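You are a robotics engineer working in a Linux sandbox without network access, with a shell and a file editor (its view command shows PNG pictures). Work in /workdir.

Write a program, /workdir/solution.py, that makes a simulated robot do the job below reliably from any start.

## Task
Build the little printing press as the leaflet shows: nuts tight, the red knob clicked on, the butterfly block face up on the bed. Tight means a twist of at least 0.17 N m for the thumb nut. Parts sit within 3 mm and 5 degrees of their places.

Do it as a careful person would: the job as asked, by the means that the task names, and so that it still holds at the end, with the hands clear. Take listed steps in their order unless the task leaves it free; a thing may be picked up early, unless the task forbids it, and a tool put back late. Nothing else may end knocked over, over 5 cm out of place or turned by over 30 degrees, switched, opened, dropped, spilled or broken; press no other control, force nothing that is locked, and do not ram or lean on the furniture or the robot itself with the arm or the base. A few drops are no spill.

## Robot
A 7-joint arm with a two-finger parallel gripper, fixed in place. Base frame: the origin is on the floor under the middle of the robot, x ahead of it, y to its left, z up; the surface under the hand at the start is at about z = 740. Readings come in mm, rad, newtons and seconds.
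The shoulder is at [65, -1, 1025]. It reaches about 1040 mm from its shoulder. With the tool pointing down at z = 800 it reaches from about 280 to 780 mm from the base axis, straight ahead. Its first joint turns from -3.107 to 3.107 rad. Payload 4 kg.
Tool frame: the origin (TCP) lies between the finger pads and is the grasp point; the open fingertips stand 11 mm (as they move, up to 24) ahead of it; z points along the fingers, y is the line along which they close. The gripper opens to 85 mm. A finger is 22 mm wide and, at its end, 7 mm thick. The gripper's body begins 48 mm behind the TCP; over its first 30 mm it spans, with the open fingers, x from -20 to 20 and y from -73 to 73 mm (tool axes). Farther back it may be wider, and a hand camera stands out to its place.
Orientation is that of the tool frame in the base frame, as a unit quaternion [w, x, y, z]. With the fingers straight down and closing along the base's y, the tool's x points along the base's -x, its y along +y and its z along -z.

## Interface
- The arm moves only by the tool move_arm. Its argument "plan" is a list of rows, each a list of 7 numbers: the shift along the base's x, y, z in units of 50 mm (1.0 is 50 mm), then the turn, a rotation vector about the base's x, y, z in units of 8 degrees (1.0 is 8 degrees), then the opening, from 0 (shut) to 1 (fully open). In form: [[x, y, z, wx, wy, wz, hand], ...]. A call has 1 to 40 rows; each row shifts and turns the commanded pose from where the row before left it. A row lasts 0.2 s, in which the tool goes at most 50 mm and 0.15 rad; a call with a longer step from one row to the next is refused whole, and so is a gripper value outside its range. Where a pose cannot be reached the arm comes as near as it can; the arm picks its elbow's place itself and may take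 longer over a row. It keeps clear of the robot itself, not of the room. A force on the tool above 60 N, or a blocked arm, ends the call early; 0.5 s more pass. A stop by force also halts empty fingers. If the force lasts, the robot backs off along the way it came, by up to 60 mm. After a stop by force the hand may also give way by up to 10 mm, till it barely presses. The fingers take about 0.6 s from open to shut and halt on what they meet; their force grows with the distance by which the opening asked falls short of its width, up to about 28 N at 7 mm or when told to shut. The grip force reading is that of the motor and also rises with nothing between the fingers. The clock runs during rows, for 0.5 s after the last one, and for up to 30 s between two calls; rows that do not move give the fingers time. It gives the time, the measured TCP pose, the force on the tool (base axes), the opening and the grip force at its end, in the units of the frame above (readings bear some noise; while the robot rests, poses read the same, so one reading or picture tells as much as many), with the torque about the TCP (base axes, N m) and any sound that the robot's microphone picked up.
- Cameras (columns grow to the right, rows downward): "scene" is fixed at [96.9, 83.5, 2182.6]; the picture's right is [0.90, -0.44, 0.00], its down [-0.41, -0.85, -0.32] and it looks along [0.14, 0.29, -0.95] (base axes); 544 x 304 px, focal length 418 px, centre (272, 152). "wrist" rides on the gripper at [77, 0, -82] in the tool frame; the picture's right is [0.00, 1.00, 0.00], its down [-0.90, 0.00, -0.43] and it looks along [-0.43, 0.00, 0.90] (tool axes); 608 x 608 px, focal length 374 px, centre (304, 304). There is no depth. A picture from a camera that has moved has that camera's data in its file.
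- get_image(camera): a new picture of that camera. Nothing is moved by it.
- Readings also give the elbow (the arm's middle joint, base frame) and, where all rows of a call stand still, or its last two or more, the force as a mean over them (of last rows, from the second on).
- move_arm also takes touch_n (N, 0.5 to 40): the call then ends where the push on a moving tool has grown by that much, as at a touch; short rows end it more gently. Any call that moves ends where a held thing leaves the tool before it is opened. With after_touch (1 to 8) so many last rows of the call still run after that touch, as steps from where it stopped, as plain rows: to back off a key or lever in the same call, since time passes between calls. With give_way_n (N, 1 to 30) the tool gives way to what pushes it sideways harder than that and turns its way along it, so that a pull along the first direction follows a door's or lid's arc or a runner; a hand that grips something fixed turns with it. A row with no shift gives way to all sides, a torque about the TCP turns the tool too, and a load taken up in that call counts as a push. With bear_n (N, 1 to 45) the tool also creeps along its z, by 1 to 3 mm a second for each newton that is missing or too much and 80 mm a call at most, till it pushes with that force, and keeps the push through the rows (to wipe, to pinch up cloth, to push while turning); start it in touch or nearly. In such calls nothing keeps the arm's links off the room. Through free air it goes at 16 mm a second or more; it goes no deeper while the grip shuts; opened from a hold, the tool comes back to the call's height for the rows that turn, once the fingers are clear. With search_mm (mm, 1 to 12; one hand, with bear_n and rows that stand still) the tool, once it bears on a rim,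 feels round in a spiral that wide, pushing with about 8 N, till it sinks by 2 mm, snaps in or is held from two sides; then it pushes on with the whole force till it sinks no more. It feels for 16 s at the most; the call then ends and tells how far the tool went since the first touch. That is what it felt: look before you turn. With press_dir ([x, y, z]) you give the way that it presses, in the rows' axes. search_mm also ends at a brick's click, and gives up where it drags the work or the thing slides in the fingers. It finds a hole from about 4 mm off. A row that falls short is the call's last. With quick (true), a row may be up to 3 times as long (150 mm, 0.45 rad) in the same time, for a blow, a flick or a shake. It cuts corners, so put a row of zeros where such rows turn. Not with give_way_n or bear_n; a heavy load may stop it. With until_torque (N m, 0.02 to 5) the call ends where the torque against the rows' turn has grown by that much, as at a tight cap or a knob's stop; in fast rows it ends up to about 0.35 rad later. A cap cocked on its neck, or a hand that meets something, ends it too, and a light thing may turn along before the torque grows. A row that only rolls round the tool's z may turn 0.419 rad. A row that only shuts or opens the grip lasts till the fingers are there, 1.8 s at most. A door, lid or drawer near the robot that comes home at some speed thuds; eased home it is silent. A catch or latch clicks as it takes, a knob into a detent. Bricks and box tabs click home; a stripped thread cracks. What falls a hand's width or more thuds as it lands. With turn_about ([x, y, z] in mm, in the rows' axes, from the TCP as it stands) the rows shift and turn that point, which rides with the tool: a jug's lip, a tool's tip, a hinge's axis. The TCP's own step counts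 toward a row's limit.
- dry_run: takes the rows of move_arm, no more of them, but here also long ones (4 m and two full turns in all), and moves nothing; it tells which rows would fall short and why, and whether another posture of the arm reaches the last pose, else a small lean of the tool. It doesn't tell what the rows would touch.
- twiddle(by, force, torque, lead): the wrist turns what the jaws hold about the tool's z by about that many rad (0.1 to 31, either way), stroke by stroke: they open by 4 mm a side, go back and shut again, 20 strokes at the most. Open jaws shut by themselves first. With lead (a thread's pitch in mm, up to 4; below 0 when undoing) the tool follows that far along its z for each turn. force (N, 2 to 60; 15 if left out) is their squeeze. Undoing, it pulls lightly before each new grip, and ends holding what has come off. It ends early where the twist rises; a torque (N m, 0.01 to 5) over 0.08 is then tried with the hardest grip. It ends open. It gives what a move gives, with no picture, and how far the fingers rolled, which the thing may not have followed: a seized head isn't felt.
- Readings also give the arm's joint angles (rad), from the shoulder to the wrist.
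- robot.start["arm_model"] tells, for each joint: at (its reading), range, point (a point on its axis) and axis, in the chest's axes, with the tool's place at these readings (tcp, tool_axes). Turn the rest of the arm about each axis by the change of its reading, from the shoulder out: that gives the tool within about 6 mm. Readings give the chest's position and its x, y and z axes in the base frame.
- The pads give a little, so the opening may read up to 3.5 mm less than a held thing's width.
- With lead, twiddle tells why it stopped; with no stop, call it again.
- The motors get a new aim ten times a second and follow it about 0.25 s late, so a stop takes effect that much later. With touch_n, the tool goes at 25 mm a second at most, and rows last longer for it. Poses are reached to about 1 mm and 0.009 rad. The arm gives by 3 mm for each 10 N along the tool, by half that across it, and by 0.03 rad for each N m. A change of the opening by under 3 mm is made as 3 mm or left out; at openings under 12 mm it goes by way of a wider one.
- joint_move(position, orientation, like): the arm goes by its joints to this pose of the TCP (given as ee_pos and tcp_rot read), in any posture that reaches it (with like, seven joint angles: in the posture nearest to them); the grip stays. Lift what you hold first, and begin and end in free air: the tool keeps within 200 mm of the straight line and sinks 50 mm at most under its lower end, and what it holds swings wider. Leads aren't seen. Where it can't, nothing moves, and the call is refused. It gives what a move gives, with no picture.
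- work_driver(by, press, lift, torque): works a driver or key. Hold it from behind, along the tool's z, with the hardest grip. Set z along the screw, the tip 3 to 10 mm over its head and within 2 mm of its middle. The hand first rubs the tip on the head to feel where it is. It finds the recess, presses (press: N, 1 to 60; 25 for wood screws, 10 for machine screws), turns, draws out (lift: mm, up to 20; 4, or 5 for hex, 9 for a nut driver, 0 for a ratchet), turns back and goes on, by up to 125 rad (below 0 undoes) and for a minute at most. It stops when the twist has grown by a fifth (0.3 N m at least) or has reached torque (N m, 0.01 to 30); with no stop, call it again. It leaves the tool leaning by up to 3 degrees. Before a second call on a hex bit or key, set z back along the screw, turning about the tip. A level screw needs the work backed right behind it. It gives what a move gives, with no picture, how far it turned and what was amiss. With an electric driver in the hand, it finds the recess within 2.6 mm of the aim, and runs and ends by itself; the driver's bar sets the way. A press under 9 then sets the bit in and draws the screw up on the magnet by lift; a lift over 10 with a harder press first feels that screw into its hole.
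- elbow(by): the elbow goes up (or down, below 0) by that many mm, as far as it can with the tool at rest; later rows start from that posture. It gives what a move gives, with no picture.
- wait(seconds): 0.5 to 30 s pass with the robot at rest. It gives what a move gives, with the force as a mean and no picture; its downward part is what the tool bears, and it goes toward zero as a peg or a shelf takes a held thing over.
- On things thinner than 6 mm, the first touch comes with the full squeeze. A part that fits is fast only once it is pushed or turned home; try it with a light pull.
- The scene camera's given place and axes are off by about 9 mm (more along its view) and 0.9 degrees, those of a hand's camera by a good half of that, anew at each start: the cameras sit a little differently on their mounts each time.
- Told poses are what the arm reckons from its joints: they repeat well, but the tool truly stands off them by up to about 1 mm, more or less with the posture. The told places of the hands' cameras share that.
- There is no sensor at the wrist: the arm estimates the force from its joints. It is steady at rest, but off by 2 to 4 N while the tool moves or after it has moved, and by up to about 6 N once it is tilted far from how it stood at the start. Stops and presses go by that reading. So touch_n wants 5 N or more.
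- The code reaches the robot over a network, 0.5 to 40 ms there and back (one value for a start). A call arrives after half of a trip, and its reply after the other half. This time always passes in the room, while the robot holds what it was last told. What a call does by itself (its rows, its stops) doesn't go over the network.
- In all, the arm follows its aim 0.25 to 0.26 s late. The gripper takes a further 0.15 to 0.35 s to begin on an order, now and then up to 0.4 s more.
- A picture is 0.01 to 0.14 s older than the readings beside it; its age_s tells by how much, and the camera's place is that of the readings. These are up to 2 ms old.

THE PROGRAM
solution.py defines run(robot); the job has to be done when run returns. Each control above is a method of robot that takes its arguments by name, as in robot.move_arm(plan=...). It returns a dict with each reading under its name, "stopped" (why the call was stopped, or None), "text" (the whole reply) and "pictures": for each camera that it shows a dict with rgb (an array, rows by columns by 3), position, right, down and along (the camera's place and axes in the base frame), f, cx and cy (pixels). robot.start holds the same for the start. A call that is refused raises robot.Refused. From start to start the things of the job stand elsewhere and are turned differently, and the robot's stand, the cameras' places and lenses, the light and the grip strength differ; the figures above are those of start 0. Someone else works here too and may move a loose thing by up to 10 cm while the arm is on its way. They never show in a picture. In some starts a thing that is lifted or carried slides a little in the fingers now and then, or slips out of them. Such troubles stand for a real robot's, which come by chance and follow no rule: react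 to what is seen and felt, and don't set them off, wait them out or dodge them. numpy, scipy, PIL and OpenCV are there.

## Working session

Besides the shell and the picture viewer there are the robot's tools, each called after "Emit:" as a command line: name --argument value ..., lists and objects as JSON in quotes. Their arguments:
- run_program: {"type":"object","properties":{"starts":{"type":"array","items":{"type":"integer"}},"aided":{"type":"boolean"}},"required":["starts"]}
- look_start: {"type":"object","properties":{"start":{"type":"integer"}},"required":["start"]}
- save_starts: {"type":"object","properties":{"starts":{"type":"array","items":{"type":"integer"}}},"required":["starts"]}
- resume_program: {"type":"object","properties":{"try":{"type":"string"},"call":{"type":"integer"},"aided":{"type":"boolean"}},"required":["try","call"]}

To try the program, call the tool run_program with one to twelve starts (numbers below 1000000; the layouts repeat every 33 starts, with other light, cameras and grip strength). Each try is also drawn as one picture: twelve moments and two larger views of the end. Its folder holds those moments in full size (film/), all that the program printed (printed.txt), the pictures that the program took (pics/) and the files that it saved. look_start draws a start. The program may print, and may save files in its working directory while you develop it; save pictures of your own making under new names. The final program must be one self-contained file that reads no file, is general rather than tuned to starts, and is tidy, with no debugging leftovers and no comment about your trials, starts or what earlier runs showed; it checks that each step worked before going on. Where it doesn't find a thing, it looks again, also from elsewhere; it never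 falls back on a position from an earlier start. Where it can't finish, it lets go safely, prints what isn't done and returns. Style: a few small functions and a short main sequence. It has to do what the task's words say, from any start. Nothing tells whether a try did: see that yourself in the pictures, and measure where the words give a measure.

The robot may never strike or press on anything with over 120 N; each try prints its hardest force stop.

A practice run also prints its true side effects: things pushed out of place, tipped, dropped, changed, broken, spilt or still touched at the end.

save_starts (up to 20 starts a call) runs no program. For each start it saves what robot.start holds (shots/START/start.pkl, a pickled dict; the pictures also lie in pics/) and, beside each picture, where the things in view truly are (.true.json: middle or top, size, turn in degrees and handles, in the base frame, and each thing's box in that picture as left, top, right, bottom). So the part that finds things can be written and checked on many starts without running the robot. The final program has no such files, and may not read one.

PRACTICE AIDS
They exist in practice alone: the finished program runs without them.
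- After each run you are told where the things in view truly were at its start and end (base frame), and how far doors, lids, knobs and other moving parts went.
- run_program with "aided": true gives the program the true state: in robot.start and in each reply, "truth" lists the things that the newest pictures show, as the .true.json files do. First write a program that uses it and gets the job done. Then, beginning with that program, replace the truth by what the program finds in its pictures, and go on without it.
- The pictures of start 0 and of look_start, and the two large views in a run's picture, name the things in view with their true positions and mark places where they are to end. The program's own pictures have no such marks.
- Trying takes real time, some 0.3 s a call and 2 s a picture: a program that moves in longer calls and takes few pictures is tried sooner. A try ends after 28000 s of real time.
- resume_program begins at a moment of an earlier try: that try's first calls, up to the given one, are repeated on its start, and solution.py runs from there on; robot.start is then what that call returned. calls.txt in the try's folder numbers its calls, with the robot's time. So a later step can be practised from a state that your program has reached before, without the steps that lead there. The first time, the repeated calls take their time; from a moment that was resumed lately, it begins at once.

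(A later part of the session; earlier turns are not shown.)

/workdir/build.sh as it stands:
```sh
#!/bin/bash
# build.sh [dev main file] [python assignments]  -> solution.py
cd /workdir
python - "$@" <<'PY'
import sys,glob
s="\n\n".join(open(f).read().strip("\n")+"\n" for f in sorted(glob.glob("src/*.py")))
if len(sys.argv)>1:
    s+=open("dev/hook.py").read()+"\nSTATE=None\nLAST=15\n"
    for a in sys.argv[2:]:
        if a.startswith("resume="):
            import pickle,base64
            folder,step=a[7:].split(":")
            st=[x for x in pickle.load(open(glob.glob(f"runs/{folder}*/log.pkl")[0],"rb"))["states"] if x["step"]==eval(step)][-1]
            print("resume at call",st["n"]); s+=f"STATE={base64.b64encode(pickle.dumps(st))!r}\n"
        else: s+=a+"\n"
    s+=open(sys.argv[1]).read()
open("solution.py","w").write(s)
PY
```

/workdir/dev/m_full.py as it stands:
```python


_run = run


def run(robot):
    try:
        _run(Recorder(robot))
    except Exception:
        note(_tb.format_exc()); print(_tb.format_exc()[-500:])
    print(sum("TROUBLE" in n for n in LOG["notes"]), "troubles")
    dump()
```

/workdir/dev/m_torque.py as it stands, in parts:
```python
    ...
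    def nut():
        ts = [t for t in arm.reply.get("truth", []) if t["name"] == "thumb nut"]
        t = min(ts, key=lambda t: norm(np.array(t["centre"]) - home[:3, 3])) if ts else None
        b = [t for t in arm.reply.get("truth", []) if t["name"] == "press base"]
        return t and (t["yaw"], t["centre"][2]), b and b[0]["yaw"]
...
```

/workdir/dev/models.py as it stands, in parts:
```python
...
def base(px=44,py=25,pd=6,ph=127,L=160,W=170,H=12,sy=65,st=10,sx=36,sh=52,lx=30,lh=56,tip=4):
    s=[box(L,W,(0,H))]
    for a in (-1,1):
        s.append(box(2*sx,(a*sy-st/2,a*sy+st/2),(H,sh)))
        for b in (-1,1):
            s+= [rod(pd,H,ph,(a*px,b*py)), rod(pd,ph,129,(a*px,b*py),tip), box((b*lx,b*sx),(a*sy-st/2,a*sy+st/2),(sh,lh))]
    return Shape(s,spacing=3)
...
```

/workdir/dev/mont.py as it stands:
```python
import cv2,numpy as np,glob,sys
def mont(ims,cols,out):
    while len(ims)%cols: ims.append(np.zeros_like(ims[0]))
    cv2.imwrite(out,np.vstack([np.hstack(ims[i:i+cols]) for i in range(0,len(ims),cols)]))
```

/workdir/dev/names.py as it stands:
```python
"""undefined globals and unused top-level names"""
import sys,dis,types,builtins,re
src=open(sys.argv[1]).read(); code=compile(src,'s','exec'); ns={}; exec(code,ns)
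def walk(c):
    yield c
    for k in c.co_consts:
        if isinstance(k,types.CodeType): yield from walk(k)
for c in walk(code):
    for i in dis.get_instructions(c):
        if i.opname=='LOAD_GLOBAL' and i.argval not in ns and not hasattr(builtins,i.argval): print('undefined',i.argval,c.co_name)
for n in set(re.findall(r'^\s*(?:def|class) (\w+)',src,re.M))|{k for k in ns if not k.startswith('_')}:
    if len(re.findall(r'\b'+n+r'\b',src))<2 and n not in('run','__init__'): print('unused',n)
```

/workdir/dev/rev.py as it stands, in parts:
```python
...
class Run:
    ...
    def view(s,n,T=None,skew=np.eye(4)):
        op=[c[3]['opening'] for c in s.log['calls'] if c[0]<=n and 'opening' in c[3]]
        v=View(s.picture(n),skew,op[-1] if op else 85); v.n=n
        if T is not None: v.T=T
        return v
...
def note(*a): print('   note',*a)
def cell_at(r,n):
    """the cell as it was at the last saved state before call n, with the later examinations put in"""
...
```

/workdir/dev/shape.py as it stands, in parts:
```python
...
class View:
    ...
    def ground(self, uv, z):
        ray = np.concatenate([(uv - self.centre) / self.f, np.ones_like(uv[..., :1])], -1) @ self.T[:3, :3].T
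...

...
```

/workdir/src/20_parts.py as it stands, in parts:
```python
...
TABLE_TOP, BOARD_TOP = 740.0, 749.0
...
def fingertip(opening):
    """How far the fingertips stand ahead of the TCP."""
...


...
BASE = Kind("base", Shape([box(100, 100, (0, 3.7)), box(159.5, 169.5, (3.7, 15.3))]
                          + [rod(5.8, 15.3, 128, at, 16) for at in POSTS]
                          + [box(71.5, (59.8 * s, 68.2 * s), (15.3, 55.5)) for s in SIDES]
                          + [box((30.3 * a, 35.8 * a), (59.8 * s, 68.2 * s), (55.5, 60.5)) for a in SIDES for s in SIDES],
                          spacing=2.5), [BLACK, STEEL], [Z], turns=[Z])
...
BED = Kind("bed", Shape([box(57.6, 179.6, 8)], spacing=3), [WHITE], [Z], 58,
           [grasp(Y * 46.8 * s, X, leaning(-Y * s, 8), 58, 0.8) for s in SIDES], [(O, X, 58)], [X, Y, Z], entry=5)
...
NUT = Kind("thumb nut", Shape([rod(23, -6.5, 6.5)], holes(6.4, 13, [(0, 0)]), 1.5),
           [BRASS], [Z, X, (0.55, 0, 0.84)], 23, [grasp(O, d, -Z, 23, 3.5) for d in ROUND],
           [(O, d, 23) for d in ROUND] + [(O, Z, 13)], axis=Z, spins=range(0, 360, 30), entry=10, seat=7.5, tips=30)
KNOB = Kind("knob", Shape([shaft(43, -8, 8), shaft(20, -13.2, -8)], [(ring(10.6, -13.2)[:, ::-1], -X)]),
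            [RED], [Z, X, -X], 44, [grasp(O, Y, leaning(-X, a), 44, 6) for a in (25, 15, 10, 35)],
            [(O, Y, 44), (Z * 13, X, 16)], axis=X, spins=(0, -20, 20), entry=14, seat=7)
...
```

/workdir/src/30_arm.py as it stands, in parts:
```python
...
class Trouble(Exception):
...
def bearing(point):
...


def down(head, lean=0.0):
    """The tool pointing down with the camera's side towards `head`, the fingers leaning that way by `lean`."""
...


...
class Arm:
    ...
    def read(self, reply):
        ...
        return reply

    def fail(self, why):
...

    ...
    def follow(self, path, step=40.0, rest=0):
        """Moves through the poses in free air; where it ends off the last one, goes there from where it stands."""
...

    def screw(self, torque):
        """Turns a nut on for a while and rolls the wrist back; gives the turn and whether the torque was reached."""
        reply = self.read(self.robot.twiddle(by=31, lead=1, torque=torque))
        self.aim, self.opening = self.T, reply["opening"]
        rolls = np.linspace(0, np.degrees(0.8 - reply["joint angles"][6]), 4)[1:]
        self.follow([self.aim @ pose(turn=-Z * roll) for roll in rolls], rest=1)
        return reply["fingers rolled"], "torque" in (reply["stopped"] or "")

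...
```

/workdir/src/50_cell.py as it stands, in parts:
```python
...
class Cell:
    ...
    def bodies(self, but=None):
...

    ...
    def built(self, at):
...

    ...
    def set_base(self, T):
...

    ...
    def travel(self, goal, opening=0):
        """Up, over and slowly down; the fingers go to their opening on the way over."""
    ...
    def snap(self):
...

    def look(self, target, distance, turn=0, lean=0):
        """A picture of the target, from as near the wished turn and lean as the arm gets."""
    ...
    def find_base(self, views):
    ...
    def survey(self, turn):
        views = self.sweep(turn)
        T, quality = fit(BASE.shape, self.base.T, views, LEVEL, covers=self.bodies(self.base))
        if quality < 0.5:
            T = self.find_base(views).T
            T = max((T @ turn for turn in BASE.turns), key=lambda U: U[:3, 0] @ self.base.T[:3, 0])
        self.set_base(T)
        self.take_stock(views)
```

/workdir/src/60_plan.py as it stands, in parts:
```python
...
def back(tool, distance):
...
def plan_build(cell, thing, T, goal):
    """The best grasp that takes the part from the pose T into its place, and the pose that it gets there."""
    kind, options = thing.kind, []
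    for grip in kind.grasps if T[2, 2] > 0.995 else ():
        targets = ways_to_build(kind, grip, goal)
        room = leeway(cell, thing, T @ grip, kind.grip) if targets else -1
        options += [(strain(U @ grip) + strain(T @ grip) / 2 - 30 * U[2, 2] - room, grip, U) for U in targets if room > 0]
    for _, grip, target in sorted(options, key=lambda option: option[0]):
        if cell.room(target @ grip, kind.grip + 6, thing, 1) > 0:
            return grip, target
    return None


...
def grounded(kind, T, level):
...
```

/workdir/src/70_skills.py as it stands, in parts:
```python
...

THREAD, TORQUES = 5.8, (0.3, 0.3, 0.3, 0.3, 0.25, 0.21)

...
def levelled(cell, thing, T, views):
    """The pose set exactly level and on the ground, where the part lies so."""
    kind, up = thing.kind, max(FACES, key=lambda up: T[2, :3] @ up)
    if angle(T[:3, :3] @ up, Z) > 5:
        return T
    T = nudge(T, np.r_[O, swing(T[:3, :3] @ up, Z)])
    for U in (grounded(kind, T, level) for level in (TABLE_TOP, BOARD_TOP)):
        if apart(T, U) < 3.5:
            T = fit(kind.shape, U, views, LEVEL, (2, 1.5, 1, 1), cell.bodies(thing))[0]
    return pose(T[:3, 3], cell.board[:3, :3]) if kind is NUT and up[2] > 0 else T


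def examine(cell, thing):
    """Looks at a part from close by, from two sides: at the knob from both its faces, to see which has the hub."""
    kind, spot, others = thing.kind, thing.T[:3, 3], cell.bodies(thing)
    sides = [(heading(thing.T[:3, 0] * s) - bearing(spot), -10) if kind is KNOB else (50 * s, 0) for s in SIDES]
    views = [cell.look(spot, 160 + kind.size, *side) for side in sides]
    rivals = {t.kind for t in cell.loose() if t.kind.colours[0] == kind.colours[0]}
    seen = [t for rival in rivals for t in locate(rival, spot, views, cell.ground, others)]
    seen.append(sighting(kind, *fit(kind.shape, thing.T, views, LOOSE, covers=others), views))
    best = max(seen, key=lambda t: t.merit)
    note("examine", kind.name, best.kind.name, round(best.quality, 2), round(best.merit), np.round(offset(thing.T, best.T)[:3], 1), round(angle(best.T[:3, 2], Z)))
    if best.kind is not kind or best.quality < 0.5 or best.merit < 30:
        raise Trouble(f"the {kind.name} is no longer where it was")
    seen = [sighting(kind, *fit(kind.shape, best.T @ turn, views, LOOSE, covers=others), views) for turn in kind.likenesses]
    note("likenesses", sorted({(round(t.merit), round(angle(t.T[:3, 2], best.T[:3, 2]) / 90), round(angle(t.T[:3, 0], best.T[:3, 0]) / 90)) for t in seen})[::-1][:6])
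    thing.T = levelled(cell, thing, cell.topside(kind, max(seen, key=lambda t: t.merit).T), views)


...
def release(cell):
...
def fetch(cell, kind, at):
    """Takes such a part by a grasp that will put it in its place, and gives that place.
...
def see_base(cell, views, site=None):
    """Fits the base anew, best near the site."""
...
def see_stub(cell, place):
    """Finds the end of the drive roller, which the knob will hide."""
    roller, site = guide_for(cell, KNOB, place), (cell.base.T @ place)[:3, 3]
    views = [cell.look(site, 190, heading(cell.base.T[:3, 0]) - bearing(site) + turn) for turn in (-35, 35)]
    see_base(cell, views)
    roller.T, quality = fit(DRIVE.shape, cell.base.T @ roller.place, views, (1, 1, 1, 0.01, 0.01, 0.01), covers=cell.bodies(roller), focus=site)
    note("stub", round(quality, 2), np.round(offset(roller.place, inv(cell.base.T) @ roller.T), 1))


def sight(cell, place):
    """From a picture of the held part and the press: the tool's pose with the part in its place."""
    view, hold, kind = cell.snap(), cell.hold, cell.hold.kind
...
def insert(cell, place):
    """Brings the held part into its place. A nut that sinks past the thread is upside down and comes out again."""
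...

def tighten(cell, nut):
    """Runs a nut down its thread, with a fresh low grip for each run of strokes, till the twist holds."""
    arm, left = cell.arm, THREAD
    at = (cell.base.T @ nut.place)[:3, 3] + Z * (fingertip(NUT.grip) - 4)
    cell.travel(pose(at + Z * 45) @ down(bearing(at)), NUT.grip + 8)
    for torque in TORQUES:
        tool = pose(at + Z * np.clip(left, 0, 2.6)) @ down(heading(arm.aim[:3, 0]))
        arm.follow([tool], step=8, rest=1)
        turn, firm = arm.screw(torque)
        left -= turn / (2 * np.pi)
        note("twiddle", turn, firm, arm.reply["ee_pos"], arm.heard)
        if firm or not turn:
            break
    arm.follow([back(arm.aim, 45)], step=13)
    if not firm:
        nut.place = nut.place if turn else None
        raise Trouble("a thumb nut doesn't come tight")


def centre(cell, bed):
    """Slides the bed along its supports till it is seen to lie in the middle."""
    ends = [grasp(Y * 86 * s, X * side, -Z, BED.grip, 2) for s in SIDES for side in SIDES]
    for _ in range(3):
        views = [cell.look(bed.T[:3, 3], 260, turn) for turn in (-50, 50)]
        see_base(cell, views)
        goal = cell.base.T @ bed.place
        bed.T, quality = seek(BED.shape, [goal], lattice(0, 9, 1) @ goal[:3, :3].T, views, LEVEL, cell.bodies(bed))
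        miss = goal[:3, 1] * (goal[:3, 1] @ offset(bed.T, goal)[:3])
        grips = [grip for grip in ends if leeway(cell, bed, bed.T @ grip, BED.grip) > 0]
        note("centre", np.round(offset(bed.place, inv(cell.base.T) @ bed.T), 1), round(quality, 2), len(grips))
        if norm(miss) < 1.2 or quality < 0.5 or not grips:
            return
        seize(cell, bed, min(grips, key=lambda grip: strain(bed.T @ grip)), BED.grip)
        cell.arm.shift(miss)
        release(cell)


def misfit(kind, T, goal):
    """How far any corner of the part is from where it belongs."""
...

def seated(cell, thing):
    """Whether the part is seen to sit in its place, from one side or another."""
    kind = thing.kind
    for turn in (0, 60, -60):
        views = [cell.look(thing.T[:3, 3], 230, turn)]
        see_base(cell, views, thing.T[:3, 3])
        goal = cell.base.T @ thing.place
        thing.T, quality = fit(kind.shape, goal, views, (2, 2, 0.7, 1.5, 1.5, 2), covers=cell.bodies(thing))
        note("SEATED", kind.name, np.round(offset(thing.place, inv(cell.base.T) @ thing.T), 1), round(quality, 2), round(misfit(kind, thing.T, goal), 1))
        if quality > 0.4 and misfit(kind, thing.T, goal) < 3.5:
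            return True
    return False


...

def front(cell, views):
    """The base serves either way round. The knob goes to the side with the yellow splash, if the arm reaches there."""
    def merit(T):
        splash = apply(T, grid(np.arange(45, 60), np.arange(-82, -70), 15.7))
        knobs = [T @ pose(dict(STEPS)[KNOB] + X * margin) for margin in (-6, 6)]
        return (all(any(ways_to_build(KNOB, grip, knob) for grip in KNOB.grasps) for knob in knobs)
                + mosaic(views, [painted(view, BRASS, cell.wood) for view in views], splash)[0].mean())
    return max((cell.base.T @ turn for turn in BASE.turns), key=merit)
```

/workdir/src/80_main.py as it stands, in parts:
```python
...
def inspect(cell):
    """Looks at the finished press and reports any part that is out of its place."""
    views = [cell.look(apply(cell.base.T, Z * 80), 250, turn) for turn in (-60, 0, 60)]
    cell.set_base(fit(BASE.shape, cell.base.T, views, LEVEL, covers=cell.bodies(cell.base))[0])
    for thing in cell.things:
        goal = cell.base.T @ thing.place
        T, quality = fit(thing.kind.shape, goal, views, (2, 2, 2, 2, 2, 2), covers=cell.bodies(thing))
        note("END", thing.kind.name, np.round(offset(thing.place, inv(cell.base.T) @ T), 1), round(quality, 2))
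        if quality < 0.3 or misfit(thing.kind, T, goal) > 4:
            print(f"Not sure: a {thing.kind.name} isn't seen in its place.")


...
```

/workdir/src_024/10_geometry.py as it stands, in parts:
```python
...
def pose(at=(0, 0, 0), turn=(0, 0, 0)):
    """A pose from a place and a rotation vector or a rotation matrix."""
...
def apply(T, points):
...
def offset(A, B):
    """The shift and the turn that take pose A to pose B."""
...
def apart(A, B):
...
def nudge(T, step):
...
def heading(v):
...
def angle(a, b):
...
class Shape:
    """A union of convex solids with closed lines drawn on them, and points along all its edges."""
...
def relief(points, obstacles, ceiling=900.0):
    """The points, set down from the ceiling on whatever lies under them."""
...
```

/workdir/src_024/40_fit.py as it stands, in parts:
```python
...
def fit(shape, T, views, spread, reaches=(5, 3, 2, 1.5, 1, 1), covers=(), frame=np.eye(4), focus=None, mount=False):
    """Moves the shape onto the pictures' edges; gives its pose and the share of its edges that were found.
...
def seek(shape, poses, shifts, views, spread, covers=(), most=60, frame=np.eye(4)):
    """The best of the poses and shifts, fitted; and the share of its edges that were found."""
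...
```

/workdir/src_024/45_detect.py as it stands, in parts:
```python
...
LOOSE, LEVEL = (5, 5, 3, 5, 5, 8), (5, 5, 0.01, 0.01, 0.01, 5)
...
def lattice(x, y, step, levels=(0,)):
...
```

View /workdir/pics/a.png

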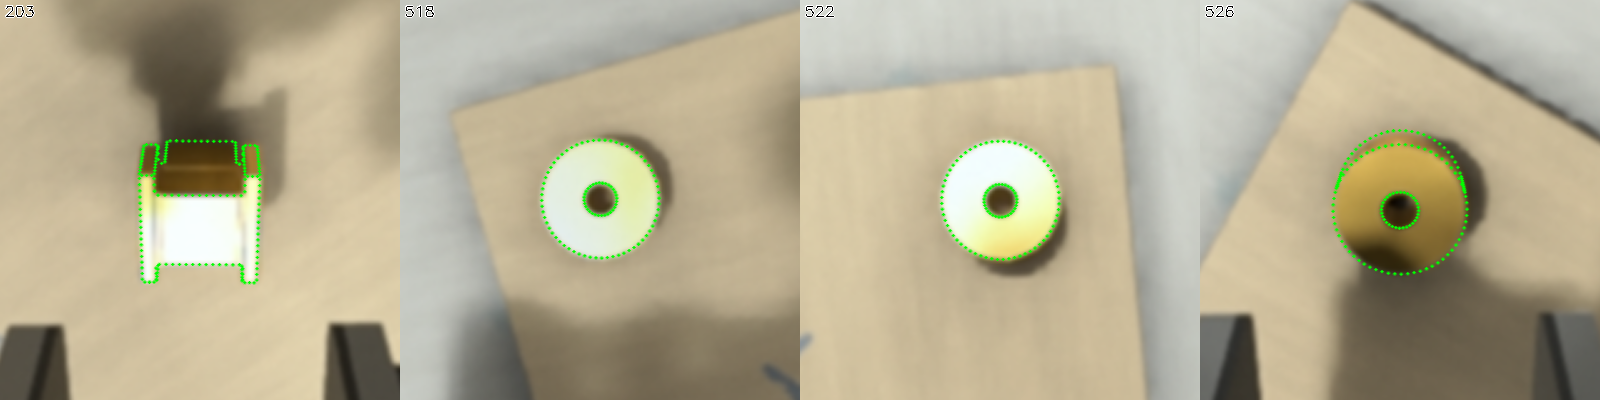

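```bash
cd /workdir && grep END runs/025_start260/notes.txt | cut -c1-150; cat > dev/t_par.py <<'EOF'
exec(open('/workdir/dev/rev.py').read())
import os
A=[]
for d in sorted(glob.glob('/workdir/runs/02[345]_*')):
    if not os.path.exists(d+'/log.pkl'): continue
    L=pickle.load(open(d+'/log.pkl','rb')); seen=set(); truth=dict(L['truth'])
    for f in L['fits']:
        if f[0]=='examine' and len(f[5])==2 and f[5][0][0] not in seen:
            seen.add(f[5][0][0]); p=f[3][:3,3]; a=angle(f[5][0][1][:3,3]-p,f[5][1][1][:3,3]-p)
            ts=truth.get(f[5][1][0]) or []
            t=min(ts,key=lambda t:norm(np.array(t['centre'])-p),default=None)
            if t and f[1] in('thumb nut','bearing block','bridge bar','side frame') and norm(np.array(t['centre'])-p)<10: A.append((a,p[2]-t['centre'][2],norm(p[:2]-(60,0))))
A=np.array(A)
for lo,hi in((0,10),(10,20),(20,30),(30,40),(40,90)):
    m=(A[:,0]>=lo)&(A[:,0]<hi)
    if m.any(): print(lo,hi,m.sum(),'dz mean %.1f sd %.1f max %.1f'%(A[m,1].mean(),A[m,1].std(),abs(A[m,1]).max()),'r %.0f..%.0f'%(A[m,2].min(),A[m,2].max()))
EOF
OMP_NUM_THREADS=1 python dev/t_par.py
```

```text
802 t2253 END side frame [ 0.1  0.2  3.2  0.9 -0.5  0.1] 0.65
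802 t2253 END side frame [ 0.1  0.3  0.8  0.1  0.4 -0.4] 0.73
802 t2253 END drive roller [-0.6  1.  -0.2 -0.  -0.2  0.4] 0.59
802 t2253 END top roller [ 0.2  1.   1.  -0.4 -0.2  0.1] 0.8
802 t2253 END bed [-0.5 -0.   0.6  0.2 -0.7  0. ] 0.83
802 t2253 END bridge bar [ 0.2 -0.1  0.5 -0.3  0.3 -0.2] 0.75
802 t2253 END bridge bar [ 0.2  0.4  0.4 -0.3  0.1 -0.4] 0.72
802 t2253 END bearing block [-0.4  0.2  0.7  0.2 -0.2 -0. ] 0.78
802 t2253 END thumb nut [ 0.3 -0.1  0.5  0.2 -0.7  0.1] 0.8
802 t2253 END thumb nut [ 0.2 -0.   0.5 -0.5  0.2  0. ] 0.79
802 t2253 END bearing block [ 0.7  0.3  1.2  0.2 -0.4 -0. ] 0.77
802 t2253 END thumb nut [-0.  -0.2  0.4  0.1 -0.5 -0. ] 0.79
802 t2253 END knob [ 0.  0.  0. -0.  0.  0.] 0.0
802 t2253 END butterfly block [ 0.2  0.8  0.6  0.9 -0.5  0.4] 0.72
802 t2253 END thumb nut [ 0.1 -0.1  0.1 -0.5 -1.2 -0.1] 0.75
0 10 26 dz mean 0.8 sd 1.9 max 4.7 r 701..827
10 20 20 dz mean 0.0 sd 1.0 max 3.0 r 672..859
20 30 276 dz mean 0.6 sd 0.7 max 2.9 r 300..707
30 40 1 dz mean -0.1 sd 0.0 max 0.1 r 523..523
```

```bash
cd /workdir && cat > dev/t_sv.py <<'EOF'
exec(open('/workdir/dev/rev.py').read())
r=Run('025_start249')
for f in r.fits:
    if f[1]=='base' and 695<f[5][0][0]<750: print(f[0],f[5][0][0],np.round(f[3][:3,3],1),round(heading(f[3][:3,0]),1),round(f[4],2))
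EOF
OMP_NUM_THREADS=1 python dev/t_sv.py; python - <<'EOF'
import pickle,glob,numpy as np,os
G={}
for d in sorted(glob.glob('/workdir/runs/0[12]*')):
    if os.path.exists(d+'/log.pkl'):
        L=pickle.load(open(d+'/log.pkl','rb'))
        g=[c[3]['grasp_force'] for c in L.get('calls',[]) if 'opening' in c[3] and 20<c[3]['opening']<25 and c[3]['grasp_force']>10]
        if g: G[d.split('start')[1]]=round(float(np.median(g)),1)
print(sorted(G.values()))
EOF
```

```text
survey 698 [394.8 444.5 749. ] -48.4 0.12
seek 714 [416.7 496.5 747.5] -135.0 0.18
seek 704 [371.7 454.6 751.7] 144.2 0.15
seek 714 [465.3 447.8 753.4] 45.1 0.22
survey 725 [466.4 446.3 753.4] -135.0 0.19
seek 739 [357.5 465.1 747.2] 142.3 0.14
seek 739 [445.1 468.7 750. ] 44.2 0.17
seek 731 [403.3 376.8 751.2] 50.1 0.13Traceback (most recent call last):
  File "<stdin>", line 6, in <module>
AttributeError: 'list' object has no attribute 'get'
```

```bash
cd /workdir && cp -r src src_025 && python - <<'EOF'
import re
def sub(f,a,b):
    s=open(f).read(); assert s.count(a)==1,(f,a,s.count(a)); open(f,'w').write(s.replace(a,b))
sub('src/30_arm.py','''    def screw(self, torque):
        """Turns a nut on for a while and rolls the wrist back; gives the turn and whether the torque was reached."""
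        reply = self.read(self.robot.twiddle(by=31, lead=1, torque=torque))
        self.aim, self.opening = self.T, reply["opening"]
        rolls''','''    def screw(self, at, by, torque):
        """Turns the nut there on and rolls the wrist back; gives the turn and whether the torque was reached."""
        self.follow([pose(at) @ down(heading(self.aim[:3, 0]))], step=8, rest=1)
        reply = self.read(self.robot.twiddle(by=float(by), lead=1, torque=torque))
        note("twiddle", round(by, 1), torque, reply["fingers rolled"], np.round(self.T[:3, 3] - at, 1), (reply["stopped"] or "")[:30], self.heard)
        self.aim, self.opening = self.T, reply["opening"]
        if self.opening < NUT.grip or norm(self.T[:3, 3] - at) > 6:
            self.fail("the fingers lost a thumb nut")
        rolls''')
sub('src/50_cell.py','''        if quality < 0.5:
            T = self.find_base(views).T
            T = max((T @ turn for turn in BASE.turns), key=lambda U: U[:3, 0] @ self.base.T[:3, 0])
        self.set_base(T)
''','''        if quality < 0.5:
            parts = [apply(t.place, solid) for t in self.things if t.place is not None for solid in t.kind.shape.solids]
            poses = [self.base.T @ pose(turn=Z * a) for a in range(-36, 37, 3)]
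            T, quality = seek(Shape(BASE.shape.solids + parts, spacing=4), poses, lattice(111, 111, 3), views, LEVEL, most=120)
        if quality < 0.4:
            raise Trouble("the base wasn't found")
        self.set_base(T)
''')
sub('src/60_plan.py','kind.grip + 6, thing, 1) > 0:','kind.grip + 6, thing, 1) > -0.5:')
f='src/70_skills.py'
sub(f,'THREAD, TORQUES = 5.8, (0.3, 0.3, 0.3, 0.3, 0.25, 0.21)','THREAD, SNUG, TIGHT = 5.8, 0.18, 0.3')
sub(f,'''    for U in (grounded(kind, T, level) for level in (TABLE_TOP, BOARD_TOP)):
        if apart(T, U) < 3.5:
            T = fit(kind.shape, U, views, LEVEL, (2, 1.5, 1, 1), cell.bodies(thing))[0]
''','''    U = grounded(kind, T, relief(T[:3, 3], cell.ground[:2])[2])
    if apart(T, U) < 5:
        T = fit(kind.shape, U, views, LEVEL, (3, 2, 1.5, 1), cell.bodies(thing))[0]
''')
sub(f,'''    rivals = {t.kind''','''    if angle(*(view.T[:3, 3] - spot for view in views)) < 18:
        views.append(cell.look(spot, 160 + kind.size, 0, 50))
    rivals = {t.kind''')
s=open(f).read()
a=s.index('def tighten'); b=s.index('def centre')
s=s[:a]+'''def tighten(cell, nut):
    """Runs a nut down its thread till it is snug, and gives it a short last pull, which may end in a slip."""
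    arm, left = cell.arm, THREAD
    site = nut.place[:3, 3] + Z * (fingertip(NUT.grip) - 4)
    over = apply(cell.base.T, site + Z * 45)
    cell.travel(pose(over) @ down(bearing(over)), NUT.grip + 8)
    see_base(cell, [cell.snap()], nut.T[:3, 3])
    at = apply(cell.base.T, site)
    for _ in range(9):
        turn, snug = arm.screw(at + Z * np.clip(left, 0, 2.6), np.clip(2 * np.pi * left + 3, 6, 31), SNUG)
        left = 0 if snug else left - turn / (2 * np.pi)
        if snug and (arm.screw(at, 0.7, TIGHT)[1] or turn < 0.2):
            return arm.follow([back(arm.aim, 45)], step=13)
    raise Trouble("a thumb nut doesn't come tight")


'''+s[b:]
a=s.index('def seated'); b=s.index('def front')
s=s[:a]+'''def in_place(cell, thing, views, play=0):
    """Whether the pictures show the part in its place, or up to `play` above it."""
    kind, goal = thing.kind, cell.base.T @ thing.place
    for U in (pose(Z * z) @ goal for z in range(0, play + 1, 3)):
        T, quality = fit(kind.shape, U, views, (2, 2, 0.7, 1.5, 1.5, 2), covers=cell.bodies(thing))
        note("SEATED", kind.name, np.round(offset(thing.place, inv(cell.base.T) @ T), 1), round(quality, 2), round(misfit(kind, T, U), 1))
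        if quality > 0.4 and misfit(kind, T, U) < 3.5:
            return True
    return False


def seated(cell, thing, play=0):
    """Whether the part is seen in its place from one side or another."""
    thing.T = cell.base.T @ thing.place
    for turn in (0, 60, -60):
        views = [cell.look(thing.T[:3, 3], 230, turn)]
        see_base(cell, views, thing.T[:3, 3])
        if in_place(cell, thing, views, play):
            return True
    return False


def build(cell, kind, at):
    """One step of the leaflet, or what is left of it."""
    if not cell.built(at):
        if kind is KNOB:
            see_stub(cell, pose(at))
        insert(cell, fetch(cell, kind, at))
        release(cell)
    thing = cell.built(at)
    if kind is BED:
        centre(cell, thing)
    if not seated(cell, thing, 6 * (kind is NUT)):
        thing.place = None
        raise Trouble(f"the {kind.name} doesn't sit in its place")
    if kind is NUT:
        tighten(cell, thing)


'''+s[b:]
open(f,'w').write(s)
f='src/80_main.py'; s=open(f).read()
a=s.index('    cell.set_base(fit(BASE'); b=s.index('def run')
s=s[:a]+'''    see_base(cell, views)
    for thing in cell.things:
        if not in_place(cell, thing, views) and not seated(cell, thing):
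            print(f"Not sure: a {thing.kind.name} isn't seen in its place.")


'''+s[b:]
open(f,'w').write(s)
EOF
cat > dev/t_sv.py <<'EOF'
exec(open('/workdir/dev/rev.py').read())
import time
r=Run('025_start249')
for lo,hi in((696,717),(723,744)):
    cell=cell_at(r,690); views=[r.view(n,skew=cell.skew) for n in r.ns if lo<=n<=hi]
    cell.things=[t for t in cell.things]
    cell.sweep=lambda turn:views; cell.take_stock=lambda v:None
    for sh in ((0,0,0,0),(-60,50,0,12)):
        cell.set_base(nudge(cell.base.T,np.r_[sh[:3],0,0,sh[3]]))
        t=time.time(); cell.survey(0); print(len(views),cell.base.T[:3,3],heading(cell.base.T[:3,0]),time.time()-t)
EOF
OMP_NUM_THREADS=1 python dev/t_sv.py
```

```text
9 [407.92 429.42 749.01] -35.489499757429165 7.5468175411224365
9 [407.91 429.42 749.01] -35.48834081371756 6.894820928573608
10 [407.84 429.22 749.01] -35.50737495670978 8.212191820144653
10 [407.84 429.23 749.01] -35.509145921070655 9.083649396896362
```

```bash
cd /workdir && grep -H "TROUBLE\|SLID" runs/02[345]_*/notes.txt | grep -v "can't be taken\|no longer" | sed 's/runs\///; s/\/notes.txt//' | cut -c1-170
```

```text
023_start170:130 t260 held SLID 0.61 [-1. -0. -0.] 0.75 [-0.5 -0.9  0.3]
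023_start170:176 t339 held SLID 0.52 [2.6 0.  0. ] 0.71 [-1.2  4.5 -1.3]
023_start170:220 t419 TROUBLE bearing block stopped in row 3: the held thing left the tool; the commanded pose is now the measured one
023_start170:260 t510 held SLID 0.58 [ 1.  0. -0.] 0.72 [-1.4  3.7  2.7]
023_start170:467 t1388 TROUBLE thumb nut stopped in row 4: the held thing left the tool; the commanded pose is now the measured one
023_start170:540 t1682 held SLID 0.51 [-0.2  0.  -0. ] 0.62 [ 0.   0.3 -2.9]
023_start171:50 t123 held SLID 0.64 [-0.1  0.  -0. ] 0.84 [-0.8  1.1  0.2]
023_start171:154 t339 TROUBLE bed stopped in row 4: the held thing left the tool; the commanded pose is now the measured one
023_start171:239 t506 held SLID 0.62 [ 0.3 -0.  -0. ] 0.76 [ 1.3 -1.5  0.6]
023_start171:289 t590 held SLID 0.51 [1.4 0.  0. ] 0.79 [-2.4  5.2 -0.8]
023_start171:315 t650 held SLID 0.80 [-1.1  0.   0. ] 0.91 [-1.7  0.9  1.1]
023_start171:531 t1687 held SLID 0.62 [-0. -0.  0.] 0.76 [ 1.4 -2.2 -3. ]
023_start172:98 t226 held SLID 0.59 [-0.5 -0.  -0. ] 0.70 [ 0.4 -1.4  0.3]
023_start172:452 t1551 held SLID 0.61 [ 0.6 -0.  -0. ] 0.73 [ 1.3 -1.4  1.2]
023_start178:152 t298 held SLID 0.64 [-0.4 -0.  -0. ] 0.79 [ 0.9 -1.8  0.8]
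023_start178:174 t341 TROUBLE bearing block stopped in row 4: the held thing left the tool; the commanded pose is now the measured one
023_start178:209 t414 TROUBLE bearing block stopped in row 3: the held thing left the tool; the commanded pose is now the measured one
023_start178:298 t577 held SLID 0.69 [ 0.1  0.  -0. ] 0.79 [-1.9  2.4 -0.8]
023_start178:399 t768 held SLID 0.56 [-0.1  0.  -0. ] 0.83 [-0.2  0.1 10.4]
023_start178:556 t1534 held SLID 0.68 [1.1 0.  0. ] 0.79 [-0.2  1.9 -0. ]
023_start178:590 t1757 held SLID 0.49 [-1.4 -0.  -0. ] 0.74 [ 1.8 -3.1 -0.6]
024_start198:136 t277 held SLID 0.66 [-0.6 -0.  -0. ] 0.76 [ 0.5 -1.5  0.8]
024_start198:252 t474 TROUBLE bridge bar the arm didn't get to its aim
024_start198:325 t631 TROUBLE bridge bar the bridge bar doesn't go into its place
024_start198:329 t636 held SLID 0.71 [-0.2 -0.  -0. ] 0.85 [-0.1 -0.9 -1.3]
024_start198:383 t785 TROUBLE bridge bar the bridge bar doesn't go into its place
024_start198:387 t790 held SLID 0.70 [ 0. -0. -0.] 0.85 [ 0.3 -1.4 -1.3]
024_start198:441 t918 TROUBLE bridge bar the bridge bar doesn't go into its place
024_start198:499 t1051 TROUBLE bridge bar the bridge bar doesn't go into its place
024_start198:503 t1056 held SLID 0.67 [ 0.3 -0.  -0. ] 0.84 [ 0.2 -1.1 -1.9]
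024_start206:224 t444 TROUBLE bridge bar a pose is out of reach
024_start206:430 t1426 held SLID 0.67 [-1.  0. -0.] 0.79 [-0.6 -0.5 -1.5]
024_start206:442 t1489 TROUBLE knob the arm didn't get to its aim
024_start206:443 t1490 TROUBLE knob the arm didn't get to its aim
024_start210:93 t213 held SLID 0.57 [ 0. -0. -0.] 0.72 [ 1.  -1.4  0.6]
024_start213:96 t241 held SLID 0.51 [-0.6 -0.  -0. ] 0.69 [ 0.7 -2.1  0.8]
024_start213:158 t340 held SLID 0.63 [-0.2 -0.  -0. ] 0.74 [ 0.9 -1.5  0.8]
024_start213:508 t1538 held SLID 0.44 [-0.7  0.  -0. ] 0.60 [-1.2 -3.4 21. ]
024_start213:541 t1615 held SLID 0.40 [-0.2  0.   0. ] 0.64 [0.1 0.9 6. ]
024_start216:92 t209 held SLID 0.32 [-1.3  0.  -0. ] 0.78 [-2.3  3.5 -3.1]
024_start216:108 t234 TROUBLE side frame stopped in row 3: the held thing left the tool; the commanded pose is now the measured one
024_start216:206 t400 held SLID 0.63 [0.1 0.  0. ] 0.73 [ 0.7 -0.6  1. ]
024_start216:277 t509 TROUBLE bridge bar the fingers missed the bridge bar
024_start216:350 t643 held SLID 0.59 [ 1.6 -0.  -0. ] 0.76 [ 2.1 -2.2 -3.5]
024_start216:481 t1190 held SLID 0.45 [1.4 0.  0. ] 0.80 [-2.4  5.1  0.4]
024_start219:49 t124 held SLID 0.64 [-0.1  0.  -0. ] 0.77 [-0.7  0.6 -0.2]
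024_start219:92 t207 held SLID 0.41 [ 0.2 -0.  -0. ] 0.64 [ 1.6 -1.9  0.6]
024_start219:113 t244 held SLID 0.53 [-0.6 -0.   0. ] 0.70 [-0.1 -1.2 -0.4]
024_start219:134 t274 held SLID 0.43 [ 0.2 -0.   0. ] 0.68 [ 1.2 -1.9  0.5]
024_start219:230 t420 TROUBLE bridge bar stopped in row 22: the held thing left the tool; the commanded pose is now the measured one
024_start219:292 t525 held SLID 0.56 [1.1 0.  0. ] 0.77 [-0.1  2.4 -0.2]
024_start219:345 t779 TROUBLE thumb nut stopped in row 5: the held thing left the tool; the commanded pose is now the measured one
024_start221:71 t173 held SLID 0.49 [-0.5  0.   0. ] 0.76 [-1.5  4.1 -0.3]
024_start221:94 t215 held SLID 0.54 [ 0.1 -0.   0. ] 0.70 [ 1.4 -1.7  0.7]
024_start221:138 t286 held SLID 0.58 [-0.4 -0.  -0. ] 0.73 [ 0.8 -1.7  0.6]
024_start221:234 t445 TROUBLE bearing block stopped in row 8: the held thing left the tool; the commanded pose is now the measured one
024_start221:348 t635 held SLID 0.54 [-0.6  0.  -0. ] 0.80 [-0.7  0.  14.3]
024_start221:418 t740 TROUBLE thumb nut stopped in row 4: the held thing left the tool; the commanded pose is now the measured one
024_start221:567 t1479 TROUBLE thumb nut stopped in row 3: the held thing left the tool; the commanded pose is now the measured one
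024_start223:94 t210 held SLID 0.50 [ 1.2 -0.  -0. ] 0.72 [ 2.6 -1.9 -0. ]
024_start223:111 t238 TROUBLE bed stopped in row 3: the held thing left the tool; the commanded pose is now the measured one
024_start223:243 t464 TROUBLE bridge bar stopped in row 11: the held thing left the tool; the commanded pose is now the measured one
024_start223:307 t566 TROUBLE bridge bar stopped in row 9: the held thing left the tool; the commanded pose is now the measured one
024_start223:531 t1871 held SLID 0.63 [-0.4 -0.  -0. ] 0.76 [ 0.5 -1.1 -1.7]
024_start223:542 t1948 TROUBLE knob the knob doesn't go into its place
024_start223:546 t1956 held SLID 0.57 [-0.2  0.   0. ] 0.78 [-0.2  0.5 -2.1]
024_start225:49 t126 TROUBLE side frame stopped in row 4: the held thing left the tool; the commanded pose is now the measured one
024_start225:167 t350 held SLID 0.66 [-0.8 -0.   0. ] 0.76 [-0.5 -1.  -0.1]
024_start225:188 t382 held SLID 0.52 [ 0.4 -0.  -0. ] 0.69 [ 1.8 -2.1  0.8]
024_start225:267 t506 held SLID 0.35 [-0.2  0.  -0. ] 0.74 [ -1.8   1.5 -12.1]
024_start225:391 t950 held SLID 0.64 [1. 0. 0.] 0.74 [-1.3  3.4  0.1]
024_start225:491 t1765 held SLID 0.37 [ 0.2  0.  -0. ] 0.60 [-1.8  2.  -2.5]
024_start225:515 t1801 held SLID 0.43 [ 0.1 -0.  -0. ] 0.65 [ 1.8 -2.  -4.7]
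024_start225:539 t1837 TROUBLE butterfly block stopped in row 4: the held thing left the tool; the commanded pose is now the measured one
024_start225:579 t1904 held SLID 0.50 [ 1.7 -0.  -0. ] 0.70 [-1.   3.6 -4.7]
024_start227:45 t109 TROUBLE side frame stopped in row 3: the held thing left the tool; the commanded pose is now the measured one
024_start227:46 t110 TROUBLE side frame stopped in row 1: the held thing left the tool; the commanded pose is now the measured one
024_start227:101 t214 TROUBLE side frame stopped in row 4: the held thing left the tool; the commanded pose is now the measured one
024_start227:198 t387 held SLID 0.64 [-0.1 -0.  -0. ] 0.75 [ 0.9 -1.3  0.7]
024_start227:248 t467 held SLID 0.67 [-0.3  0.   0. ] 0.79 [-2.2  2.5  2.5]
024_start227:352 t624 held SLID 0.66 [0.5 0.  0. ] 0.77 [0.1 1.3 0.5]
024_start227:486 t1179 held SLID 0.55 [-0.9  0.  -0. ] 0.85 [-3.1  2.  -2.9]
025_start239:67 t155 TROUBLE side frame stopped in row 1: the held thing left the tool; the commanded pose is now the measured one
025_start239:124 t278 held SLID 0.59 [ 0.3 -0.  -0. ] 0.71 [ 1.2 -1.4  0.4]
025_start239:390 t848 held SLID 0.47 [ 2.  0. -0.] 0.72 [1.3 1.9 0.6]
025_start239:414 t894 held SLID 0.51 [ 1.  0. -0.] 0.72 [0.6 1.4 0.7]
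025_start239:462 t986 held SLID 0.63 [-1. -0. -0.] 0.74 [-0.  -1.2  0.6]
025_start239:792 t1592 held SLID 0.48 [ 1.2  0.  -0. ] 0.72 [0.7 1.6 0.5]
025_start239:934 t1856 held SLID 0.46 [ 1.  0. -0.] 0.69 [0.5 1.5 0.5]
025_start239:1288 t2509 held SLID 0.58 [-1.6 -0.  -0. ] 0.72 [-0.6 -1.4  0.5]
025_start239:1500 t2897 held SLID 0.57 [0.4 0.  0. ] 0.69 [0.5 0.3 0.7]
025_start239:1738 t3317 held SLID 0.39 [ 1.4  0.  -0. ] 0.71 [0.4 2.6 0.7]
025_start239:2164 t4102 held SLID 0.46 [0.6 0.  0. ] 0.68 [0.2 1.5 0.6]
025_start245:118 t268 held SLID 0.49 [-0.3 -0.  -0. ] 0.73 [ 0.7 -1.9  0.5]
025_start245:148 t342 held SLID 0.65 [1.8 0.  0. ] 0.76 [-0.2  2.7 -0.6]
025_start245:196 t451 held SLID 0.56 [ 0.4 -0.  -0. ] 0.74 [ 1.5 -1.6  0.8]
025_start245:220 t497 held SLID 0.61 [ 0.2 -0.  -0. ] 0.74 [ 1.1 -1.3  0.7]
025_start245:244 t544 held SLID 0.62 [ 0.3 -0.   0. ] 0.74 [ 1.3 -1.3  0.9]
025_start245:268 t592 held SLID 0.59 [1.2 0.  0. ] 0.75 [1.  0.9 0.5]
025_start245:292 t640 held SLID 0.62 [ 0.2 -0.  -0. ] 0.75 [ 1.2 -1.4  0.8]
025_start245:336 t740 held SLID 0.64 [-0. -0. -0.] 0.76 [ 0.9 -1.2  0.8]
025_start245:360 t785 held SLID 0.66 [ 0.3 -0.  -0. ] 0.76 [ 1.2 -1.2  0.8]
025_start245:384 t830 held SLID 0.63 [ 0.1 -0.  -0. ] 0.76 [ 1.1 -1.3  0.8]
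025_start245:408 t876 held SLID 0.57 [-0.2 -0.  -0. ] 0.76 [ 1.  -1.6  0.8]
025_start245:432 t923 held SLID 0.57 [ 0.3 -0.  -0. ] 0.76 [ 1.4 -1.5  0.7]
025_start245:456 t968 held SLID 0.64 [ 0.2 -0.  -0. ] 0.77 [ 1.2 -1.3  0.7]
025_start245:480 t1015 held SLID 0.61 [ 0.2 -0.  -0. ] 0.76 [ 1.3 -1.4  0.8]
025_start245:524 t1102 held SLID 0.66 [ 0.4 -0.   0. ] 0.76 [ 1.3 -1.1  0.8]
025_start245:548 t1146 held SLID 0.65 [-0.2 -0.  -0. ] 0.76 [ 0.8 -1.2  0.7]
025_start245:572 t1189 held SLID 0.64 [ 0.2 -0.   0. ] 0.77 [ 1.2 -1.2  0.8]
025_start245:596 t1231 held SLID 0.61 [ 0.1 -0.  -0. ] 0.76 [ 1.1 -1.4  0.7]
025_start245:620 t1273 held SLID 0.62 [ 0.2 -0.  -0. ] 0.77 [ 1.2 -1.4  0.7]
025_start245:644 t1315 held SLID 0.60 [ 0.2 -0.  -0. ] 0.76 [ 1.2 -1.4  0.7]
025_start245:668 t1358 held SLID 0.52 [-0.4 -0.  -0. ] 0.75 [ 0.8 -1.7  0.8]
025_start245:712 t1436 held SLID 0.63 [ 0.4 -0.  -0. ] 0.75 [ 1.3 -1.2  0.8]
025_start245:736 t1478 held SLID 0.64 [ 0.2 -0.  -0. ] 0.77 [ 1.2 -1.2  0.7]
025_start245:760 t1521 held SLID 0.63 [ 0.2 -0.  -0. ] 0.75 [ 1.2 -1.2  0.8]
025_start245:784 t1563 held SLID 0.64 [ 0.2 -0.  -0. ] 0.75 [ 1.2 -1.3  0.8]
025_start245:808 t1604 held SLID 0.63 [ 0.4 -0.  -0. ] 0.76 [ 1.4 -1.3  0.8]
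025_start245:832 t1645 held SLID 0.63 [ 0.4 -0.  -0. ] 0.76 [ 1.4 -1.3  0.8]
025_start245:856 t1686 held SLID 0.56 [ 1.5  0.  -0. ] 0.75 [1.2 1.3 0.5]
025_start245:900 t1763 held SLID 0.62 [ 0.2 -0.  -0. ] 0.76 [ 1.3 -1.4  0.9]
025_start245:924 t1806 held SLID 0.65 [ 0.2 -0.   0. ] 0.76 [ 1.2 -1.2  0.9]
025_start245:948 t1850 held SLID 0.63 [1.2 0.  0. ] 0.76 [1.2 0.3 0.7]
025_start245:972 t1893 held SLID 0.64 [ 0.2 -0.  -0. ] 0.76 [ 1.2 -1.2  0.8]
025_start245:996 t1940 held SLID 0.64 [ 0.3 -0.  -0. ] 0.76 [ 1.3 -1.3  0.8]
025_start245:1020 t1986 held SLID 0.65 [-0.5 -0.  -0. ] 0.76 [ 0.5 -1.2  0.7]
025_start245:1088 t2107 held SLID 0.66 [ 0.6 -0.  -0. ] 0.76 [ 1.4 -1.1  0.7]
025_start245:1112 t2148 held SLID 0.64 [-0.1 -0.  -0. ] 0.76 [ 0.8 -1.2  0.7]
025_start245:1136 t2190 held SLID 0.63 [ 0.4 -0.  -0. ] 0.76 [ 1.3 -1.3  0.8]
025_start245:1160 t2232 held SLID 0.63 [-0.1 -0.  -0. ] 0.76 [ 0.9 -1.3  0.8]
025_start245:1184 t2275 held SLID 0.64 [ 0.2 -0.   0. ] 0.75 [ 1.1 -1.2  0.8]
025_start245:1208 t2322 held SLID 0.63 [-0.2 -0.  -0. ] 0.76 [ 0.8 -1.3  0.8]
025_start245:1232 t2367 held SLID 0.66 [-0. -0.  0.] 0.77 [ 0.9 -1.1  0.8]
025_start245:1300 t2499 held SLID 0.62 [ 0.5 -0.  -0. ] 0.77 [ 1.6 -1.4  0.8]
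025_start245:1324 t2542 held SLID 0.61 [ 0.3 -0.  -0. ] 0.76 [ 1.4 -1.4  0.8]
025_start245:1348 t2586 held SLID 0.65 [-0. -0.  0.] 0.76 [ 0.9 -1.2  0.8]
025_start245:1372 t2629 held SLID 0.64 [ 0. -0. -0.] 0.77 [ 1.  -1.3  0.8]
025_start245:1396 t2671 held SLID 0.63 [ 0.1 -0.  -0. ] 0.76 [ 1.1 -1.3  0.8]
025_start245:1420 t2713 held SLID 0.62 [-0.1 -0.  -0. ] 0.77 [ 0.9 -1.4  0.9]
025_start245:1464 t2789 held SLID 0.65 [ 0.3 -0.   0. ] 0.75 [ 1.2 -1.2  0.8]
025_start245:1488 t2829 held SLID 0.39 [ 2.  0. -0.] 0.76 [1.1 2.6 0.5]
025_start245:1512 t2871 held SLID 0.63 [ 0.3 -0.  -0. ] 0.77 [ 1.3 -1.3  0.7]
025_start245:1536 t2912 held SLID 0.63 [-0.1 -0.  -0. ] 0.77 [ 0.9 -1.3  0.8]
025_start245:1560 t2954 held SLID 0.65 [ 0.3 -0.   0. ] 0.76 [ 1.2 -1.2  0.8]
025_start245:1584 t2996 held SLID 0.61 [0.9 0.  0. ] 0.77 [1.  0.5 0.7]
025_start245:1608 t3038 held SLID 0.63 [ 0.7 -0.  -0. ] 0.76 [ 1.7 -1.3  0.8]
025_start245:1702 t3201 held SLID 0.63 [-0.3 -0.  -0. ] 0.73 [ 0.6 -1.2  0.6]
025_start245:1750 t3284 held SLID 0.63 [ 0.2 -0.  -0. ] 0.74 [ 1.1 -1.2  0.7]
025_start245:1890 t3526 held SLID 0.63 [ 0.1 -0.  -0. ] 0.73 [ 1.1 -1.2  0.7]
025_start245:1914 t3568 held SLID 0.52 [ 1.8  0.  -0. ] 0.73 [1.4 1.5 0.6]
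025_start245:1938 t3611 held SLID 0.64 [ 0.3 -0.  -0. ] 0.75 [ 1.2 -1.2  0.7]
025_start245:1962 t3655 held SLID 0.63 [ 0.2 -0.  -0. ] 0.74 [ 1.1 -1.2  0.8]
025_start245:1986 t3699 held SLID 0.60 [ 0.4 -0.  -0. ] 0.73 [ 1.4 -1.3  0.7]
025_start245:2030 t3777 held SLID 0.61 [-0. -0. -0.] 0.75 [ 1.  -1.3  0.7]
025_start245:2054 t3821 held SLID 0.62 [ 0.1 -0.  -0. ] 0.75 [ 1.1 -1.3  0.8]
025_start245:2078 t3864 held SLID 0.43 [ 2.1  0.  -0. ] 0.74 [1.3 2.2 0.2]
025_start245:2150 t3997 held SLID 0.64 [ 0.3 -0.   0. ] 0.75 [ 1.2 -1.2  0.8]
025_start245:2174 t4042 held SLID 0.65 [ 0.2 -0.   0. ] 0.76 [ 1.2 -1.2  0.8]
025_start249:73 t175 held SLID 0.28 [ 0.4  0.  -0. ] 0.72 [-1.4  5.2  1.2]
025_start249:93 t220 held SLID 0.55 [0.1 0.  0. ] 0.69 [-0.8  2.9  4.2]
025_start249:137 t299 held SLID 0.60 [-0.2 -0.   0. ] 0.70 [ 1.1 -1.3  1.1]
025_start249:208 t415 TROUBLE bearing block the fingers missed the bearing block
025_start249:378 t701 held SLID 0.43 [ 0.4 -0.   0. ] 0.82 [-1.   2.3  7.1]
025_start249:480 t1234 TROUBLE thumb nut the arm didn't get to its aim
025_start249:530 t1401 TROUBLE thumb nut stopped in row 1: the held thing left the tool; the commanded pose is now the measured one
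025_start249:566 t1455 TROUBLE thumb nut stopped in row 1: the held thing left the tool; the commanded pose is now the measured one
025_start249:604 t1516 TROUBLE thumb nut stopped in row 7: the held thing left the tool; the commanded pose is now the measured one
025_start249:694 t2024 TROUBLE thumb nut the arm didn't get to its aim
025_start249:723 t2082 TROUBLE thumb nut a thumb nut doesn't come tight
025_start252:70 t168 held SLID 0.74 [ 0.1  0.  -0. ] 0.87 [-0.6  0.8 -0.2]
025_start252:476 t1767 held SLID 0.66 [ 0.4  0.  -0. ] 0.79 [-0.7  1.4 -0.3]
025_start256:95 t217 held SLID 0.53 [-0. -0.  0.] 0.72 [ 1.1 -1.6  0.6]
025_start256:143 t298 held SLID 0.59 [-0.1 -0.  -0. ] 0.70 [ 0.9 -1.5  0.7]
025_start256:444 t1454 held SLID 0.52 [-0.7  0.  -0. ] 0.62 [ 0.1 -0.6 -3. ]
025_start259:92 t211 held SLID 0.59 [-0.2 -0.  -0. ] 0.75 [ 1.  -1.8  0.7]
025_start260:92 t205 held SLID 0.59 [-0. -0. -0.] 0.71 [ 0.9 -1.4  0.5]
025_start260:111 t238 TROUBLE bed stopped in row 4: the held thing left the tool; the commanded pose is now the measured one
025_start260:380 t759 held SLID 0.45 [ 1. -0. -0.] 0.80 [ 1.8  1.2 -3.6]
025_start260:585 t1650 TROUBLE thumb nut the thumb nut doesn't go into its place
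025_start260:678 t1817 TROUBLE thumb nut stopped in row 4: the held thing left the tool; the commanded pose is now the measured one
025_start260:760 t2186 held SLID 0.50 [-1.6  0.   0. ] 0.75 [-0.4 -0.1  3.6]
025_start261:95 t220 held SLID 0.61 [-0.3 -0.  -0. ] 0.74 [ 0.8 -1.6  0.7]
025_start261:222 t427 held SLID 0.61 [0.1 0.  0. ] 0.76 [-1.2  1.9  4.9]
025_start261:380 t842 TROUBLE thumb nut the thumb nut doesn't go into its place
025_start261:637 t1747 held SLID 0.41 [ 0.7  0.  -0. ] 0.64 [-0.1  0.2 -5.6]
025_start263:112 t253 held SLID 0.55 [-0.1 -0.  -0. ] 0.69 [ 1.5 -2.   0.8]
025_start263:160 t331 held SLID 0.63 [-0.3 -0.  -0. ] 0.74 [ 1.  -1.5  0.9]
025_start263:289 t545 held SLID 0.62 [-0.6  0.   0. ] 0.87 [-1.2  0.8 -6.3]
025_start263:337 t623 held SLID 0.64 [0.4 0.  0. ] 0.82 [-0.3  1.4  1.8]
025_start263:419 t995 held SLID 0.71 [0.3 0.  0. ] 0.89 [-0.1  1.1  1.8]
```

```bash
cd /workdir && ./build.sh dev/m_full.py && python dev/names.py solution.py
```

```text
unused __getattr__
unused STATE
unused load_state
unused LAST
unused TABLE_TOP
```

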